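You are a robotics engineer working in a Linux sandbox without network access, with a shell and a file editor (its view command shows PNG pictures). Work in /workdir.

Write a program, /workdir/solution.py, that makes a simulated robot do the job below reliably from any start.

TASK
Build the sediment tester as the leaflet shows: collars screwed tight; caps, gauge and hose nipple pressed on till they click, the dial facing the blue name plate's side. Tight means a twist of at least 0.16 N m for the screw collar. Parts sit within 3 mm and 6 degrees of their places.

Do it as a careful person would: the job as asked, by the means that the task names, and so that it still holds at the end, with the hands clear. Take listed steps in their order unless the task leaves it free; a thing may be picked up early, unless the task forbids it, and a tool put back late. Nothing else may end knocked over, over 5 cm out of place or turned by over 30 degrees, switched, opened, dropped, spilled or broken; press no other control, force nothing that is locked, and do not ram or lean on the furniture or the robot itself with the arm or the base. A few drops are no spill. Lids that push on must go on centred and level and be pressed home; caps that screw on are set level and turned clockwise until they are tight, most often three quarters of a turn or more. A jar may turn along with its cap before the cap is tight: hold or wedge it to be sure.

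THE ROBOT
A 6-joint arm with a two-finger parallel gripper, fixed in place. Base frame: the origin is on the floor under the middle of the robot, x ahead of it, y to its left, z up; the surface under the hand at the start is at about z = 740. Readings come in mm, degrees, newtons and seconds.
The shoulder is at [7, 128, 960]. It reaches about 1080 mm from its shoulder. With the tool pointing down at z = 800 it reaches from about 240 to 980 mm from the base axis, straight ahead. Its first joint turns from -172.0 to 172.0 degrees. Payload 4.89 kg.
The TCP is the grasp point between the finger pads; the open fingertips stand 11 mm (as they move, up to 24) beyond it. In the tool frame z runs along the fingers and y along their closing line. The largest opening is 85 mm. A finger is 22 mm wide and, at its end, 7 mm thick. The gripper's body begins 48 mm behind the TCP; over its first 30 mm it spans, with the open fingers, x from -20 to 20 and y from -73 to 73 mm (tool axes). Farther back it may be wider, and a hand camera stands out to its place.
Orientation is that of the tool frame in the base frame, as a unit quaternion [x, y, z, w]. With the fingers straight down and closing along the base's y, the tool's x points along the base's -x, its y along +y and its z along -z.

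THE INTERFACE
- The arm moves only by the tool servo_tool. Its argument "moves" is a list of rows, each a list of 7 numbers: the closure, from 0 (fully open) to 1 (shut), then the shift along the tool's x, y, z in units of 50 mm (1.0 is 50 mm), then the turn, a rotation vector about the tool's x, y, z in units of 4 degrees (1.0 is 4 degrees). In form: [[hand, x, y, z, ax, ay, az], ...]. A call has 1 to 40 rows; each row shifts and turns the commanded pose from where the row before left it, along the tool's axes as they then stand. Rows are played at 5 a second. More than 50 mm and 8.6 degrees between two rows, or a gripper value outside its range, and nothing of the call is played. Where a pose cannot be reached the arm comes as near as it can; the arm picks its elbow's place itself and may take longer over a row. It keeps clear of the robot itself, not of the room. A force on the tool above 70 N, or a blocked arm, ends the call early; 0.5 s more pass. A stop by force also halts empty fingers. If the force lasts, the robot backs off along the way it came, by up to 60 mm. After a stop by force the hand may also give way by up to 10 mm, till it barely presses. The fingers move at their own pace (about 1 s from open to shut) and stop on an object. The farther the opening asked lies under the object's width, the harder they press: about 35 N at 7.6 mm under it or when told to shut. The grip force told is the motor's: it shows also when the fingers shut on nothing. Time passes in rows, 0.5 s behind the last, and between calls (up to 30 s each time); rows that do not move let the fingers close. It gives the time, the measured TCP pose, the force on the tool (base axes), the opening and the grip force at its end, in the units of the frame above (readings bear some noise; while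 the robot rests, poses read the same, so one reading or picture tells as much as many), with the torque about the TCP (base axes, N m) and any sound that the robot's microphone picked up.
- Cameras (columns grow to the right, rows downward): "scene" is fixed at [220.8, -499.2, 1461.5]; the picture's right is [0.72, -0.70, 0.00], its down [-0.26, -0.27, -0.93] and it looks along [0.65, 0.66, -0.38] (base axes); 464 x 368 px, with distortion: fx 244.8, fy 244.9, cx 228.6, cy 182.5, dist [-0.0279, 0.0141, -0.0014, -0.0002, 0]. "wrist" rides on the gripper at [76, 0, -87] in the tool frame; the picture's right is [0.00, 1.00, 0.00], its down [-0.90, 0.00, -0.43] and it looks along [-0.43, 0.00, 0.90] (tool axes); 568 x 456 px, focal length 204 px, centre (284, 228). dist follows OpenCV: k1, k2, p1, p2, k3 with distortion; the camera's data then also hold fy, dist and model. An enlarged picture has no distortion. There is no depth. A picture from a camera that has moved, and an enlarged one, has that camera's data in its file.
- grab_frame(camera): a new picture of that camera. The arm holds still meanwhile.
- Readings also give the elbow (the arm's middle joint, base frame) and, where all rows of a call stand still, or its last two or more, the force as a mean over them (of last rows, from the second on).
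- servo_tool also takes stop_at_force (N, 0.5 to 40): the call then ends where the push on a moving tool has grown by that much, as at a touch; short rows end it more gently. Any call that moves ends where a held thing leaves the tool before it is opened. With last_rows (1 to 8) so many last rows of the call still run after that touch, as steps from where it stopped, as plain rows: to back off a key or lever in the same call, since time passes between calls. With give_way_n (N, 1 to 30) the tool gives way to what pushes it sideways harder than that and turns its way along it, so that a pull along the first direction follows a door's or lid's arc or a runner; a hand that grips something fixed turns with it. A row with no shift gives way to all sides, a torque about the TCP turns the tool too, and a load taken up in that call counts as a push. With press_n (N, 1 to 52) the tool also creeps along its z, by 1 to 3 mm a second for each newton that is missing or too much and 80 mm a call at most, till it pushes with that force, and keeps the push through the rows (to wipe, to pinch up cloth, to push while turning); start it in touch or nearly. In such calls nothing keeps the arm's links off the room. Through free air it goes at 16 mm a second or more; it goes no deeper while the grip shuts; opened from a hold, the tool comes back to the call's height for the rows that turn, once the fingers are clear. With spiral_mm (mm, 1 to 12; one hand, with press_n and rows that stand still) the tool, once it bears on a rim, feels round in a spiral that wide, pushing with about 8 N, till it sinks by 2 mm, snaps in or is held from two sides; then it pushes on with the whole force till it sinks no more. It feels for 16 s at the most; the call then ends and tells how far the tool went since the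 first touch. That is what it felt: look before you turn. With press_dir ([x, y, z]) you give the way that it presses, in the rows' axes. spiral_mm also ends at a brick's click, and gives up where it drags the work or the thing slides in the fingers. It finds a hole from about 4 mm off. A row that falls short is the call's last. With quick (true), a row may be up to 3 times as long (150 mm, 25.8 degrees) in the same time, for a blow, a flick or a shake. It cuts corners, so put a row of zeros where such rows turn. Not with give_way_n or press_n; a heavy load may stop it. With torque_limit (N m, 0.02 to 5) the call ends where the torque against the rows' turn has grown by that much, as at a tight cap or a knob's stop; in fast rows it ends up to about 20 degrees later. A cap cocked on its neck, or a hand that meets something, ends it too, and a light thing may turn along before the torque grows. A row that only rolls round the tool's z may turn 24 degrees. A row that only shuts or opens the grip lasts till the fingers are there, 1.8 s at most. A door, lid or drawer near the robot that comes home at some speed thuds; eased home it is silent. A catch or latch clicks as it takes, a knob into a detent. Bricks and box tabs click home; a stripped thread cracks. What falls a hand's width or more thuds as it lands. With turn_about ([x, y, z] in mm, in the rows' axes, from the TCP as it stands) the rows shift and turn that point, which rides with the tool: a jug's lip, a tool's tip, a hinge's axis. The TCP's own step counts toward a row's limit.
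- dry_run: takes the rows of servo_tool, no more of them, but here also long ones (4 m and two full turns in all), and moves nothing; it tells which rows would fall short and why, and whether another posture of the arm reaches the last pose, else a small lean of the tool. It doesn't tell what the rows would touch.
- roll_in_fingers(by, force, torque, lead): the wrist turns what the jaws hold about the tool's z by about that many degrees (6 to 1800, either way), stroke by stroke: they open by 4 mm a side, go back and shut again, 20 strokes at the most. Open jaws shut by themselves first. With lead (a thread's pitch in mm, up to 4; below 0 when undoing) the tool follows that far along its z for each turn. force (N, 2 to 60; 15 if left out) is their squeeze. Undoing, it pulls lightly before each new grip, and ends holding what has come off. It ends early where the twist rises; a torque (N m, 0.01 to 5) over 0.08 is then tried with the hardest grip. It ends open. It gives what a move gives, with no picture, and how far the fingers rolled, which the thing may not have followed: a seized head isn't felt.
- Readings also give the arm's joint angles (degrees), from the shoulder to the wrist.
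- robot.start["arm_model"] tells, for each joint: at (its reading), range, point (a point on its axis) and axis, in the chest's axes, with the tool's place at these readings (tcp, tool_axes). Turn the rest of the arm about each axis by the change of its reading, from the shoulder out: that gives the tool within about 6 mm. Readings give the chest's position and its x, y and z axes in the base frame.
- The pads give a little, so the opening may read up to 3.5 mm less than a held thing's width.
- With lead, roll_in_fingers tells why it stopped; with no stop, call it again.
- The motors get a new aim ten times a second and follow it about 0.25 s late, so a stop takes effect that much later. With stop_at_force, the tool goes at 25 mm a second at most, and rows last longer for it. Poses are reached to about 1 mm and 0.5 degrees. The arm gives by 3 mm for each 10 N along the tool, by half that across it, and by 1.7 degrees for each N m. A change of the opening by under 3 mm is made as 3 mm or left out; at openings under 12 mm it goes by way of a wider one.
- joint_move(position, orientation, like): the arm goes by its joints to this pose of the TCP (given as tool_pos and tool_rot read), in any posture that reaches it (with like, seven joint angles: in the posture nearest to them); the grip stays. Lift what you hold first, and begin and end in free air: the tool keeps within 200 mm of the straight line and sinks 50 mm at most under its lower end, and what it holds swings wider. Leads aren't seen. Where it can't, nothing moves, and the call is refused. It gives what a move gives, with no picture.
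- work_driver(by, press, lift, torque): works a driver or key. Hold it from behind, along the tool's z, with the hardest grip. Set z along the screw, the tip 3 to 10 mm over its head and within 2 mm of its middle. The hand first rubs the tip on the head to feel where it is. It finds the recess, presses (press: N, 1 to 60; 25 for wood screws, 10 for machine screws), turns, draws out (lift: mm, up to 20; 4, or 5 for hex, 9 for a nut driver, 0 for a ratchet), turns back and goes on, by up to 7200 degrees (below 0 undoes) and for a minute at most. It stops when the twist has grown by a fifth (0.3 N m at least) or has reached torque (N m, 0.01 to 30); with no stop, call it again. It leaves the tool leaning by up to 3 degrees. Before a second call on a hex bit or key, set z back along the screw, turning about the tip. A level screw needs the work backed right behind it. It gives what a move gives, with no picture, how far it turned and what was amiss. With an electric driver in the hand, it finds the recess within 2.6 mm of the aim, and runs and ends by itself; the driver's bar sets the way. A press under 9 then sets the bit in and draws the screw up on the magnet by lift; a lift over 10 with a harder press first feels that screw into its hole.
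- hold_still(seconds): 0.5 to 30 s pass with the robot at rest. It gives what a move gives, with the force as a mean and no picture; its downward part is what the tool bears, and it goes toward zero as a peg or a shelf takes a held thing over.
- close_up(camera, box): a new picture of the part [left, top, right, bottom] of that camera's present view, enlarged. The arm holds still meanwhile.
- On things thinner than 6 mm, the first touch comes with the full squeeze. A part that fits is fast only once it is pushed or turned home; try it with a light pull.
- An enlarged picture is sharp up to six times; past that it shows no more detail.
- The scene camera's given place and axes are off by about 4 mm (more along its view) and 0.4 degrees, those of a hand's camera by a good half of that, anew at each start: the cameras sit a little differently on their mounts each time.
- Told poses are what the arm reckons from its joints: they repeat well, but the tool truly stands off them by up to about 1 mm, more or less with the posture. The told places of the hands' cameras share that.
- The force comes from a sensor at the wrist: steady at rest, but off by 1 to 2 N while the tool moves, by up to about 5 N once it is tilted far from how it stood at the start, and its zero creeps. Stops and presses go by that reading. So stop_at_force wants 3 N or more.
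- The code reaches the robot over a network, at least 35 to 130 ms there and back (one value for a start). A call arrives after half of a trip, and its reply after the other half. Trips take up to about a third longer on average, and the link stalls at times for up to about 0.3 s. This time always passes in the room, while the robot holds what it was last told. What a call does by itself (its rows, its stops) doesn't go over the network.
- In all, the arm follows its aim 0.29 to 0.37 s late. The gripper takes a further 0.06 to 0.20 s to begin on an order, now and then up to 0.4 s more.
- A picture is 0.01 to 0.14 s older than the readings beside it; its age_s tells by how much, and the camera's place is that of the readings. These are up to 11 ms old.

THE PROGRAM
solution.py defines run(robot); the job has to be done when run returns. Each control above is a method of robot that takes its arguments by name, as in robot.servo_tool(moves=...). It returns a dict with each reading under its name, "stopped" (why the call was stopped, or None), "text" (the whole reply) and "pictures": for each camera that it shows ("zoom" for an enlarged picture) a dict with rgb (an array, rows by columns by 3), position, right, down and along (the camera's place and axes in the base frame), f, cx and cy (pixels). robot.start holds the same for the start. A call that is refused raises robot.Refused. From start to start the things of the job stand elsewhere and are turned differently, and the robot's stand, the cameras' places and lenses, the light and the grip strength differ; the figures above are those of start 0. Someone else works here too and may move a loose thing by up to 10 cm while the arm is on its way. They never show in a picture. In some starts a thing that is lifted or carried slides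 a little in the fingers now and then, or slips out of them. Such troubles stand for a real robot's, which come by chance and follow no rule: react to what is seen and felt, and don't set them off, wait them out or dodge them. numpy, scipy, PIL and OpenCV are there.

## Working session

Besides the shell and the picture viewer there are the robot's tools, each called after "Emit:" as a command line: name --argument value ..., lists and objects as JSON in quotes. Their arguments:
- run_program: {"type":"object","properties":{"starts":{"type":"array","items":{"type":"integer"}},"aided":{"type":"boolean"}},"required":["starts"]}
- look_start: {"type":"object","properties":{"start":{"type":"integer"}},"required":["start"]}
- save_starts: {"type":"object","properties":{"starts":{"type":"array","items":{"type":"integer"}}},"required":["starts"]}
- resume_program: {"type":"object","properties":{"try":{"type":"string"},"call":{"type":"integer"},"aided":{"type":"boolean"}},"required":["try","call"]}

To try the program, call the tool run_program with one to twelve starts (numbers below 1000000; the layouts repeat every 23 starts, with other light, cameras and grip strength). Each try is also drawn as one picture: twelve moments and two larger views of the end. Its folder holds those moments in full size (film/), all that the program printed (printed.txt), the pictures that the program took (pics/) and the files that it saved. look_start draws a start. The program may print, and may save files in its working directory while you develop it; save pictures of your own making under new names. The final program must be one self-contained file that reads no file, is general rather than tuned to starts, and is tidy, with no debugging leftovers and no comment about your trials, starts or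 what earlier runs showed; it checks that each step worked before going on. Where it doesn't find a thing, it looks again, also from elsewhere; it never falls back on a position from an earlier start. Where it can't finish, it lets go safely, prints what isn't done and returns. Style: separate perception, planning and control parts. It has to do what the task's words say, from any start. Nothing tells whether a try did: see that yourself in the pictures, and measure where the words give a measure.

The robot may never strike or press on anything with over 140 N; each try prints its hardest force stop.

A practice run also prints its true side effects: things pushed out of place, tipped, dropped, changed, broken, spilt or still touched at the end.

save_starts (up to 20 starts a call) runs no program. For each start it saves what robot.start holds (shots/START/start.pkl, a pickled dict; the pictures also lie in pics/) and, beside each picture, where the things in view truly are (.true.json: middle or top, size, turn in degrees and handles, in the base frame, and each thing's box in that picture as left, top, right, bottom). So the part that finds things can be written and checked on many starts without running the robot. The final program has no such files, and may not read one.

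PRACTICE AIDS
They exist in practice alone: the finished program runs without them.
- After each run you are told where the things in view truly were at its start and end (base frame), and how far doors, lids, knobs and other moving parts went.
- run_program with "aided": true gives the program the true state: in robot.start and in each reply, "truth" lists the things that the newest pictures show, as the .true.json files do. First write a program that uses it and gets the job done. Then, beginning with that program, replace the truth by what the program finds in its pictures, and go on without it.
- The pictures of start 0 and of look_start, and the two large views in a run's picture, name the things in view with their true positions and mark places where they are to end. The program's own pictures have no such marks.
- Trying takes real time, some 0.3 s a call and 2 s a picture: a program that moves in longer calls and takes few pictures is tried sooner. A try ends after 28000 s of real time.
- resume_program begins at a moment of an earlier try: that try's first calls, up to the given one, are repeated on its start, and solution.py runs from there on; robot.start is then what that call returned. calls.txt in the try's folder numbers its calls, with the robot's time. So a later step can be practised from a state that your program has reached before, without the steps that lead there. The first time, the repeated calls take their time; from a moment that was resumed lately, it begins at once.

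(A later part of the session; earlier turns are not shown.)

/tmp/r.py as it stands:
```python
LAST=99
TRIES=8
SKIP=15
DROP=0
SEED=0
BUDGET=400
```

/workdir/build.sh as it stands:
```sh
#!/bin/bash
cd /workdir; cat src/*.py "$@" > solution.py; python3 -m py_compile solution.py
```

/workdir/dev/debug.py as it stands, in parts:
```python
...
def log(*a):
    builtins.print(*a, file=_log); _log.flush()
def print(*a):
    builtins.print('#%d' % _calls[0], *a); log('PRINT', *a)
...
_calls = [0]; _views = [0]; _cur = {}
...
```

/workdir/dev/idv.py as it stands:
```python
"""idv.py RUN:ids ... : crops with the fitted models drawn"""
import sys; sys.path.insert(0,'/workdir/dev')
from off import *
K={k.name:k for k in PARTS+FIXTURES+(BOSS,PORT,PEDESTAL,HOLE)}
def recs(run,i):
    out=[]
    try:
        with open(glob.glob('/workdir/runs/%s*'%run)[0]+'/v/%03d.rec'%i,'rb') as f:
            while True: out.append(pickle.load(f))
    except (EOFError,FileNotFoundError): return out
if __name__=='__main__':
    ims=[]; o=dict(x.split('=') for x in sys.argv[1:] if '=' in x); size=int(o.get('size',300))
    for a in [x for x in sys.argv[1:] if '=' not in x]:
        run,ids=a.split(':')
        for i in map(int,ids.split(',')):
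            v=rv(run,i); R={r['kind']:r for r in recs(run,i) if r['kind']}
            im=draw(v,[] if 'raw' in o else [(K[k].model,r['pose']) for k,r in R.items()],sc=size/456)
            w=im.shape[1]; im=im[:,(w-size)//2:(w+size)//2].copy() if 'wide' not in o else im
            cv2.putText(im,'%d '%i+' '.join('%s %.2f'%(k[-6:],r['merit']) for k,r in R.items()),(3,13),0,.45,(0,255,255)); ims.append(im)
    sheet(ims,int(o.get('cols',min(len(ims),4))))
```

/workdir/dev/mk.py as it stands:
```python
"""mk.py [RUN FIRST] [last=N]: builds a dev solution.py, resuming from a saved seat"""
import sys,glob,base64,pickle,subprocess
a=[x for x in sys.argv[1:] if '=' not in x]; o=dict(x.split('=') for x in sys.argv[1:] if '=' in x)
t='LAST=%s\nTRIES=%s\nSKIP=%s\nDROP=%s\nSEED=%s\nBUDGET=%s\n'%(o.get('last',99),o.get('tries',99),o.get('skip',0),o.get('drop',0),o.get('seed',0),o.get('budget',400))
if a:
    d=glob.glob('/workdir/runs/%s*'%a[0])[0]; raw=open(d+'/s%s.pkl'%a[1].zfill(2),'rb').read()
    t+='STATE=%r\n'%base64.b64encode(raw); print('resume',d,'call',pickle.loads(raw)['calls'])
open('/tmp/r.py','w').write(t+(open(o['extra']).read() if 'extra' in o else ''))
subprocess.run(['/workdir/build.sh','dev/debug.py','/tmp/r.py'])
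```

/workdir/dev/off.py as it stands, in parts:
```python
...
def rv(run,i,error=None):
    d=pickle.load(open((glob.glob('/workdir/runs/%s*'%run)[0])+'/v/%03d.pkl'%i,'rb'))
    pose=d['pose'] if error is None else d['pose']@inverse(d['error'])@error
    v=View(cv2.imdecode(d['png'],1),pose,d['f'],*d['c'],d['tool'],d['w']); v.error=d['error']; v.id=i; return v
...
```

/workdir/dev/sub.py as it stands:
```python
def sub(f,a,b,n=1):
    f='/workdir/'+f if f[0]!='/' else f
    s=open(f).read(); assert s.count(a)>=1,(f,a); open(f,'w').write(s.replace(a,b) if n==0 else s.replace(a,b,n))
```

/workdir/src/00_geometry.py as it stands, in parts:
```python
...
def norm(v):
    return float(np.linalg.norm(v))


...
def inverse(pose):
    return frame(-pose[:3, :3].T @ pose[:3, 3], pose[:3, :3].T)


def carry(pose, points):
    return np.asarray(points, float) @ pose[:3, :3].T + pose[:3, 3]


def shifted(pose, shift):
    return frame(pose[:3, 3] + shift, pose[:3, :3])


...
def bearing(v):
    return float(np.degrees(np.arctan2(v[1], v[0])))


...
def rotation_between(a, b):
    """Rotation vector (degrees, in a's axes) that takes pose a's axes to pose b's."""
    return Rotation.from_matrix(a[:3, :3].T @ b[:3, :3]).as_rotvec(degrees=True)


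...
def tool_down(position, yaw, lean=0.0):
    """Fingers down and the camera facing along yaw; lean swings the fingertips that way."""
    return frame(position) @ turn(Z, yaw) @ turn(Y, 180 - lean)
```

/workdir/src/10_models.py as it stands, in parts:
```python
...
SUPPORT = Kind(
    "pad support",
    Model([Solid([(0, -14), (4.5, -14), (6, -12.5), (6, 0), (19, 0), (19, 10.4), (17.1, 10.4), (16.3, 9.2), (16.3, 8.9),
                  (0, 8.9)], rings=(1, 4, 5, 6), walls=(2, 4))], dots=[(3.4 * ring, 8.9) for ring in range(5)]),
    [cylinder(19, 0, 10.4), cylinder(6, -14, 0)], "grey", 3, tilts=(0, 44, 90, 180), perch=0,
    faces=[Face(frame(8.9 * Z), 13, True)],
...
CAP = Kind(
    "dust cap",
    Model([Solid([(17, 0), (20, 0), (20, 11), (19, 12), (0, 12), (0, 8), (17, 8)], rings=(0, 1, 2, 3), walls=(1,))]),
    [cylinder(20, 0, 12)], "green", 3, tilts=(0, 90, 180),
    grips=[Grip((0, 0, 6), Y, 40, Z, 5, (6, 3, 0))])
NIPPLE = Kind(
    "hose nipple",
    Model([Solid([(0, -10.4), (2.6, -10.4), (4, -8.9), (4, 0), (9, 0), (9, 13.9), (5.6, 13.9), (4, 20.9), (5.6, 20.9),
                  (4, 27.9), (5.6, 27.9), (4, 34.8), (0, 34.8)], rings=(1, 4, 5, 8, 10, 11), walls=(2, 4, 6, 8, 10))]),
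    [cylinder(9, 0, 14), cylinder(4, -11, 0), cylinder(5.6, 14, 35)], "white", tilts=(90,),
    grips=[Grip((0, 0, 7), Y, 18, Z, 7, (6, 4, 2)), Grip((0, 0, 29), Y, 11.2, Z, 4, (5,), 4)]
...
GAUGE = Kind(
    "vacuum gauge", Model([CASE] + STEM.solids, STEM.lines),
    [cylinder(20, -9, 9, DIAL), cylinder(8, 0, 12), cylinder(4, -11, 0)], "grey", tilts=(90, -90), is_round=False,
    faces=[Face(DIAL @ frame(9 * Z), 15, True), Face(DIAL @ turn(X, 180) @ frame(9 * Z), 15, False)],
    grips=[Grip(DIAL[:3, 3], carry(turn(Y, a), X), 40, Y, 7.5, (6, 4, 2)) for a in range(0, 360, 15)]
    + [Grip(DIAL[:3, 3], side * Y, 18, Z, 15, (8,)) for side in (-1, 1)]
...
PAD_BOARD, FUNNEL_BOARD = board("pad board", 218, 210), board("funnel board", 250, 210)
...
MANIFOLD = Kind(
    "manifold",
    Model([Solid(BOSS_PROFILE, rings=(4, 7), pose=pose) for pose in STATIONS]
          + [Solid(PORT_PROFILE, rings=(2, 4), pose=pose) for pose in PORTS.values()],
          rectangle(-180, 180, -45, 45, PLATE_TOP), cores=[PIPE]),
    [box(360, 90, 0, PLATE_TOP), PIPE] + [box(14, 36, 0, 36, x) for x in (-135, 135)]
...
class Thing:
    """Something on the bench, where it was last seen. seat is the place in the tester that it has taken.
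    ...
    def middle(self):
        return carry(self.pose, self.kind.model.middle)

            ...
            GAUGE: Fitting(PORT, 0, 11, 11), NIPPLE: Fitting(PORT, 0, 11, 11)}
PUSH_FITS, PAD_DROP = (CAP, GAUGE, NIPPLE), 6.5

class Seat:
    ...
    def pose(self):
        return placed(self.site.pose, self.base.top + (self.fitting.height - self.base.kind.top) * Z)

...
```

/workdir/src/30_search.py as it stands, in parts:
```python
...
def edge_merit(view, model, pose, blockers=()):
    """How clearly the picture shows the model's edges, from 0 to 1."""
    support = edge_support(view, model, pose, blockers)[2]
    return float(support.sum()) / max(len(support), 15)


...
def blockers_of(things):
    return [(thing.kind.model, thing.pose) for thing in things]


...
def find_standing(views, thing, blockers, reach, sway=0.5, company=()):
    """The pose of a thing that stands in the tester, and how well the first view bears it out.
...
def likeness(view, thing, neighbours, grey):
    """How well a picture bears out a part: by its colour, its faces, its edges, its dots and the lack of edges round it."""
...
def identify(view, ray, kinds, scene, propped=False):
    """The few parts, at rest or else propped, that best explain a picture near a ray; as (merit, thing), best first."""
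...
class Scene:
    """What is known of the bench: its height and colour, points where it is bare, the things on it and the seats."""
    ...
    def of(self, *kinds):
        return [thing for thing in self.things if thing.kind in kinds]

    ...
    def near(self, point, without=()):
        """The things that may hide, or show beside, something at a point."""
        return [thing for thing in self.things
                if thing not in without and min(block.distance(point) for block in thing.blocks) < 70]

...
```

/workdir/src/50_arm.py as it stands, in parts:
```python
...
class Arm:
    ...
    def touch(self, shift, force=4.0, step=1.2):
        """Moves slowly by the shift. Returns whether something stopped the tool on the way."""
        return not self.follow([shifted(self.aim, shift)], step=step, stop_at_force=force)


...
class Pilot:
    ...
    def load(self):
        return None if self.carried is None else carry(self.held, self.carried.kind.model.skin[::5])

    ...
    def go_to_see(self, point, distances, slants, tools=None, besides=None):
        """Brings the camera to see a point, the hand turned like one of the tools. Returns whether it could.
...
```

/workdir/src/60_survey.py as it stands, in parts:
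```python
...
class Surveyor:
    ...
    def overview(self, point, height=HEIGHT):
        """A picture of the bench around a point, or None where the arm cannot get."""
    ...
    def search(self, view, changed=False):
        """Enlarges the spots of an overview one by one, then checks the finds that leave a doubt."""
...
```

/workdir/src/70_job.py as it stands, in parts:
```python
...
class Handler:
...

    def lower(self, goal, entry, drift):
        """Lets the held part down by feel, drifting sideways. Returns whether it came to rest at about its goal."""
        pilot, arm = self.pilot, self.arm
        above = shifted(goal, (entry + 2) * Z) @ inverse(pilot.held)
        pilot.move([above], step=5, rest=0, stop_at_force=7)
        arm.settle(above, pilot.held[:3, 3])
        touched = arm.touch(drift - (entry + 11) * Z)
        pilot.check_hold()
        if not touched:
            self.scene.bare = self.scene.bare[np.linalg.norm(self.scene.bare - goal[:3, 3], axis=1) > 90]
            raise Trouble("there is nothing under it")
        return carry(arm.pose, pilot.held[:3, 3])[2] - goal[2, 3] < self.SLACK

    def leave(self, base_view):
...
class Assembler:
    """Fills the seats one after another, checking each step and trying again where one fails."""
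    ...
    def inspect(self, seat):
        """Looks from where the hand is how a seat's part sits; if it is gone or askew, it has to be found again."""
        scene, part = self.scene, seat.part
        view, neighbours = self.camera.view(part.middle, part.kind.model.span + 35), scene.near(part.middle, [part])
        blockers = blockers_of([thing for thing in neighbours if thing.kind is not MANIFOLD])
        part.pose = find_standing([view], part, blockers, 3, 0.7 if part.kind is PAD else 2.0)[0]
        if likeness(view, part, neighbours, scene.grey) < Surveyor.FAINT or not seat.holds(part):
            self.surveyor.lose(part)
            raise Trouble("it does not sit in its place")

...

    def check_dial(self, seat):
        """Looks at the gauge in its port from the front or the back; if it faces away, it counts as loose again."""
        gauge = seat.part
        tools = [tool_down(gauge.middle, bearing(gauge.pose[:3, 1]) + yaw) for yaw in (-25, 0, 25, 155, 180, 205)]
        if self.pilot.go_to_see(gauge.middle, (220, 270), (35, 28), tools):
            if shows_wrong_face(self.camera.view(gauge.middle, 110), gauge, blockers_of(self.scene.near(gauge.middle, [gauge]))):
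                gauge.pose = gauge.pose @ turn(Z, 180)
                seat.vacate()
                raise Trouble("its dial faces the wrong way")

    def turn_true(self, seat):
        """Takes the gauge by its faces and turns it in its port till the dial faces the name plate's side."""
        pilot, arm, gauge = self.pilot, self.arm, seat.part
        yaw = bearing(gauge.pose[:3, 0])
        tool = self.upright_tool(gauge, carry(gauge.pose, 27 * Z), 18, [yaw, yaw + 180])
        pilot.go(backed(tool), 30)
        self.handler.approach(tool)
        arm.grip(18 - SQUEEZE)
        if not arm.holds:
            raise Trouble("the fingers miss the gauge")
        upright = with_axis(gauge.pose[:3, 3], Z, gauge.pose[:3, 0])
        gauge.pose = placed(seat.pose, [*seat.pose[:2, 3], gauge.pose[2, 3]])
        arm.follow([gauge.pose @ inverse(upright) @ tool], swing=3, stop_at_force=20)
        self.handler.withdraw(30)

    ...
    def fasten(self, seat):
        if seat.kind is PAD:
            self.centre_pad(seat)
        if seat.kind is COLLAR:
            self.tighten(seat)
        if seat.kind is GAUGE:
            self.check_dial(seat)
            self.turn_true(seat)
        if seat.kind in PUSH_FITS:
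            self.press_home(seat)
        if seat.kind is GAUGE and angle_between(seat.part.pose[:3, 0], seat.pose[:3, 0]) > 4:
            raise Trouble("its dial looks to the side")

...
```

```bash
cd /workdir && cat > dev/reid.py <<'E'
"""reid.py KIND RUNGLOB.. | RUN:ids : runs identify again on recorded views"""
import sys,time,os; sys.path.insert(0,'/workdir/dev')
from idv import *
def scene_of(r):
    sc=Scene(); sc.bench,sc.grey=r['bench'],r['grey']; sc.things=[Thing(K[n],p) for n,p,_ in r['things']]
    for t,(_,_,s) in zip(sc.things,r['things']): t.seat=s or None
    class S: pass
    def ready(*kinds):
        out=[]
        for n,p in r['ready']:
            if K[n] in kinds: s=S(); s.pose=p; out.append(s)
        return out
    sc.ready_seats=ready
    if not sc.of(FUNNEL_BOARD): sc.holders=lambda k:[]
    return sc
def brief(kind,pose): 
    t=Thing(kind,pose); return '%s %s t%.0f d%.0f'%(kind.name[-5:],t.middle.round(1),t.tilt,bearing(pose[:3,2] if t.tilt>5 else pose[:3,0]))
def again(run,i,only=None):
    for r in recs(run,i):
        if r['f']!='identify' or (only and (not r['kind'] or only not in r['kind'] or r['merit']<.2)): continue
        v=rv(run,i); F=identify(v,r['ray'],[K[k] for k in r['kinds']],scene_of(r),r['propped'])
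        same=F and r['kind']==F[0][1].kind.name and np.abs(F[0][1].pose-r['pose']).max()<.6 and norm(rotation_between(F[0][1].pose,r['pose']))<3 and abs(F[0][0]-r['merit'])<.04
        print(run,i,'P'*r['propped'],'same %.2f'%F[0][0] if same else ('was %.2f %s'%(r['merit'],r['kind'] and brief(K[r['kind']],r['pose']))+' now '+' | '.join('%.2f %s'%(m,brief(t.kind,t.pose)) for m,t in F[:2])),flush=True)
if __name__=='__main__':
    if ':' in sys.argv[1]:
        for a in sys.argv[1:]:
            run,ids=a.split(':')
            for i in map(int,ids.split(',')): again(run,i)
    else:
        for g in sys.argv[2:]:
            for d in sorted(glob.glob('/workdir/runs/'+g)):
                for f in sorted(glob.glob(d+'/v/*.rec')): again(os.path.basename(d)+'/../'+os.path.basename(d),int(f[-7:-4]),sys.argv[1])
E
export OMP_NUM_THREADS=1; (python3 dev/reid.py gauge '043*' > /tmp/a.txt 2>&1 &  python3 dev/reid.py gauge '044*' > /tmp/b.txt 2>&1; wait); cat /tmp/a.txt /tmp/b.txt | sed 's/^[^ ]*\/..\///; s/  */ /g' | grep -v same | cut -c1-190; cat /tmp/a.txt /tmp/b.txt | grep -c same
```

```text
044_start19 68 was 0.26 gauge [756.7 57.2 802.6] t164 d-85 now 0.36 gauge [756.9 54.1 780.2] t0 d95
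044_start19 68 P was 0.26 gauge [757. 48.7 813.5] t161 d101 now 0.31 gauge [755.9 59.8 775.9] t32 d-81 | 0.30 gauge [756.2 57.1 791.8] t24 d-84
044_start19 73 P was 0.25 gauge [757. 59.4 798.7] t156 d-94 now 0.40 gauge [755.4 60.8 778.5] t32 d-78 | 0.30 gauge [757.3 48.3 791.9] t25 d92
044_start19 78 P was 0.28 gauge [831.6 169.2 788.7] t140 d-93 now 0.39 gauge [827.1 156.1 771. ] t38 d54 | 0.16 gauge [810.7 182.4 775.3] t8 d-82
044_start19 83 was 0.24 gauge [757.9 51.8 802.9] t168 d99 now 
044_start19 83 P was 0.33 gauge [754.1 60.8 776.6] t35 d-77 now 0.38 gauge [754.1 60. 775.5] t30 d-76 | 0.34 gauge [757.4 51.6 785.4] t12 d76
044_start19 90 P was 0.39 gauge [756.6 58.7 801.2] t154 d-92 now 0.48 gauge [756.7 45. 783.6] t50 d92 | 0.29 gauge [755.1 48.1 791.6] t55 d96
044_start5 97 was 0.26 gauge [873.6 75. 803.5] t172 d-87 now 0.35 gauge [873.6 73.4 780.7] t0 d93
044_start5 97 P was 0.22 gauge [872.9 78.9 817.6] t160 d-89 now 0.35 gauge [872.7 79.7 779.1] t32 d-83 | 0.28 gauge [872.4 68.9 791.6] t29 d88
044_start5 100 P was 0.41 gauge [875.4 76.4 798.6] t164 d-91 now 0.50 gauge [875.1 73.2 776.1] t1 d-87 | 0.20 gauge [882.4 73.9 778.5] t41 d-175
74
```

```bash
cd /workdir && ls runs/044_start8 runs/044_start8/film | head -60; ls runs/044_start8/pics | tail -5; tail -5 runs/044_start8/calls.txt | cut -c1-200
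```

```text
runs/044_start8:
calls.txt
end.pkl
film
film.png
log.txt
pics
printed.txt
s15.pkl
s1502.pkl
s1503.pkl
s16.pkl
solution.py
v

runs/044_start8/film:
00_0s.png
01_26s.png
02_53s.png
03_76s.png
04_104s.png
05_138s.png
06_177s.png
07_223s.png
08_279s.png
09_360s.png
10_452s.png
11_547s.png
333_zoom.png
341_zoom.json
341_zoom.png
349_zoom.json
349_zoom.png
303 539.3 s servo_tool
304 542.1 s servo_tool
305 544.0 s servo_tool
306 544.0 s close_up
307 546.6 s servo_tool
```

```bash
cd /workdir && python3 - <<'E'
import sys; sys.path.insert(0,'dev')
from sub import sub
f='src/70_job.py'
sub(f,'''    def lower(self, goal, entry, drift):
        """Lets the held part down by feel, drifting sideways. Returns whether it came to rest at about its goal."""
        pilot, arm = self.pilot, self.arm
        above = shifted(goal, (entry + 2) * Z) @ inverse(pilot.held)
''','''    def height_over(self, goal):
        return carry(self.arm.pose, self.pilot.held[:3, 3])[2] - goal[2, 3]

    def lower(self, goal, entry, drift):
        """Lets the held part down by feel, drifting sideways. Returns whether it came to rest at about its goal.

        A stem that rubs in its hole gets a firmer push.
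        """
        pilot, arm = self.pilot, self.arm
        above = shifted(goal, (entry + 2) * Z) @ inverse(pilot.held)
''')
sub(f,'''        return carry(arm.pose, pilot.held[:3, 3])[2] - goal[2, 3] < self.SLACK
''','''        if pilot.carried.kind in STEMMED and self.SLACK <= self.height_over(goal) < entry - 0.5:
            arm.touch(-(self.height_over(goal) + 0.5) * Z, 11)
        return self.height_over(goal) < self.SLACK
''')
sub('src/10_models.py','PUSH_FITS, PAD_DROP = (CAP, GAUGE, NIPPLE), 6.5','STEMMED, PUSH_FITS, PAD_DROP = (SUPPORT, GAUGE, NIPPLE), (CAP, GAUGE, NIPPLE), 6.5')
sub(f,'''        """Looks from where the hand is how a seat's part sits; if it is gone or askew, it has to be found again."""
        scene, part = self.scene, seat.part
''','''        """Looks how a seat's part sits, at a gauge's face; if it is gone or askew, it has to be found again."""
        scene, part = self.scene, seat.part
        if part.kind is GAUGE:
            tools = [tool_down(part.middle, bearing(part.pose[:3, 1]) + yaw) for yaw in (-25, 0, 25, 155, 180, 205)]
            self.pilot.go_to_see(part.middle, (220, 270), (35, 28), tools)
''')
s=open(f).read(); a=s.index('    def check_dial'); b=s.index('    def turn_true'); open(f,'w').write(s[:a]+s[b:])
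sub(f,'''            self.check_dial(seat)
''','')
E
cat > /tmp/t.py <<'E'
import sys; sys.path.insert(0,'/workdir/dev')
from idv import *
import re
for s in (1,3,4,5,8,9,15,19):
    run='044_start%d/'%s; d='/workdir/runs/044_start%d'%s; run='044_start%d/../044_start%d'%(s,s)
    L=open(d+'/log.txt').read().split('\n')
    for n,l in enumerate(L):
        if l.startswith('STAND') and 'gauge' in l:
            i=int(re.search(r'v(\d+)',l).group(1)); r=[r for r in recs(run,i) if r['f']=='stand'][0]
            print(s,l[:150]); 
            if not os.path.exists(d+'/v/%03d.rec'%(i+1)) if (os:=__import__('os')) else 0:
                try: v=rv(run,i+1)
                except Exception: continue
                t=Thing(GAUGE,r['guess']); p,m=find_standing([v],t,[],3,2.0); t.pose=p
                e=pickle.load(open(d+'/end.pkl','rb'))
                print('    side',i+1,p[:3,3],'top-top',t.top-carry(r['pose'],GAUGE.top*Z),'axis',np.degrees(p[:2,2]).round(1),'yaw %.1f m %.2f like %.2f'%(bearing(p[:3,0]),m,likeness(v,t,[],e['grey'])), 'site',e['sites'][15][:3,3],'%.1f'%bearing(e['sites'][15][:3,0]))
E
python3 /tmp/t.py | sed 's/  */ /g'
```

```text
1 STAND v66 vacuum gauge [839.6 344.46 799.15] d [-0.35 0.3 0.16] axis [-0.6 0.5] yaw -136.2 m 0.52
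 side 67 [840.24 344.45 798.81] top-top [ 0.76 0.33 -0.34] axis [-0.5 0.9] yaw -136.1 m 0.73 like 0.61 site [839.79 344.61 798.26] -135.2
1 STAND v68 vacuum gauge [839.69 344.51 798.28] d [-0.1 -0.1 0.02] axis [-0.7 0.5] yaw -135.4 m 0.54
3 STAND v73 vacuum gauge [783.68 444.69 798.02] d [ 0.88 -0.49 -0.45] axis [-1. 1.5] yaw -108.6 m 0.47
 side 74 [783.99 445.49 798.42] top-top [ 0.61 -0.34 0.42] axis [-0.7 0.2] yaw -109.8 m 0.69 like 0.61 site [783.44 445.75 798. ] -108.8
3 STAND v75 vacuum gauge [783.38 445.33 798.01] d [-0.06 -0.42 0.01] axis [-1.1 0.4] yaw -109.2 m 0.48
4 STAND v54 vacuum gauge [526.51 209.35 798.39] d [ 0.33 -1.01 0.21] axis [-0.1 0.7] yaw 10.0 m 0.70
 side 55 [526.28 209.92 798.37] top-top [-0.09 0.07 -0.02] axis [0.1 0.1] yaw 10.3 m 0.69 like 0.62 site [526.08 210.36 797.74] 0.3
4 STAND v56 vacuum gauge [525.93 210.91 797.78] d [-0.15 0.56 0.03] axis [-0.2 -1. ] yaw -1.5 m 0.46
5 STAND v105 vacuum gauge [799.59 482.22 799.28] d [0.03 0.32 0.13] axis [ 0.8 -1.1] yaw -128.5 m 0.39
 side 106 [800.47 481.42 798.96] top-top [-0.39 0.47 -0.32] axis [-0.7 0.3] yaw -129.5 m 0.70 like 0.54 site [799.85 481.53 798.66] -129.8
5 STAND v107 vacuum gauge [799.23 481.77 798.62] d [-0.62 0.25 -0.05] axis [-0.1 0.1] yaw -130.0 m 0.42
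8 STAND v70 vacuum gauge [725.49 185.77 798.65] d [0.26 0.27 0.02] axis [-1.5 -0.8] yaw 102.7 m 0.69
 side 71 [724.03 185.49 798.41] top-top [ 0.21 0.54 -0.22] axis [0.4 0.1] yaw 102.2 m 0.73 like 0.61 site [724.21 184.95 798.03] 103.3
8 STAND v72 vacuum gauge [724.92 185.21 797.88] d [ 0.71 0.27 -0.15] axis [-0.5 -0.1] yaw 103.6 m 0.47
9 STAND v53 vacuum gauge [576.71 236.46 797.96] d [-0.03 0.53 0. ] axis [ 0.3 -0.8] yaw 31.3 m 0.66
 side 54 [577.07 236.43 797.8 ] top-top [-0.02 0.59 -0.15] axis [-0.1 -0.1] yaw 31.5 m 0.69 like 0.62 site [576.56 236.35 797.43] 31.3
9 STAND v55 vacuum gauge [576.43 236.4 797.16] d [-0.13 0.05 -0.27] axis [ 0.3 -0.6] yaw 31.8 m 0.51
15 STAND v60 vacuum gauge [709.25 77.51 800.5 ] d [-3.39 0.3 -0.66] axis [ 0.1 -0.8] yaw 88.0 m 0.42
15 STAND v64 vacuum gauge [712.76 76.99 798.11] d [ 0.45 -0.28 -0.09] axis [ 0.5 -0.1] yaw 81.9 m 0.51
19 STAND v97 vacuum gauge [629.76 470.08 798.91] d [-0.21 0.18 -0.01] axis [-0.2 -0.2] yaw -89.7 m 0.73
 side 98 [630.03 470.1 798.81] top-top [ 0.06 0.3 -0.1 ] axis [-0.4 0.1] yaw -90.3 m 0.69 like 0.54 site [629.43 470.03 798.8 ] -90.1
19 STAND v99 vacuum gauge [630.48 469.6 798.72] d [ 1.04 -0.44 -0.08] axis [-0.6 -0.1] yaw -88.9 m 0.44
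```

```bash
cd /workdir && cat >> dev/debug.py <<'E'
_fin2 = Assembler.finish
def _fi2(self):
    _fin2(self)
    if self.scene.seats:
        _cur['call'] = _calls[0]
        v = self.surveyor.overview(self.scene.of(MANIFOLD)[0].middle, 340)
        if v: log('REVIEW', ['%s %.2f' % (s.kind.name[-5:], edge_merit(v, s.kind.model, s.part.pose, blockers_of(self.scene.near(s.part.middle, [s.part])))) for s in self.scene.seats if s.done and s.kind in PUSH_FITS])
Assembler.finish = _fi2
E
python3 dev/mk.py
```

```text
(no output)
```

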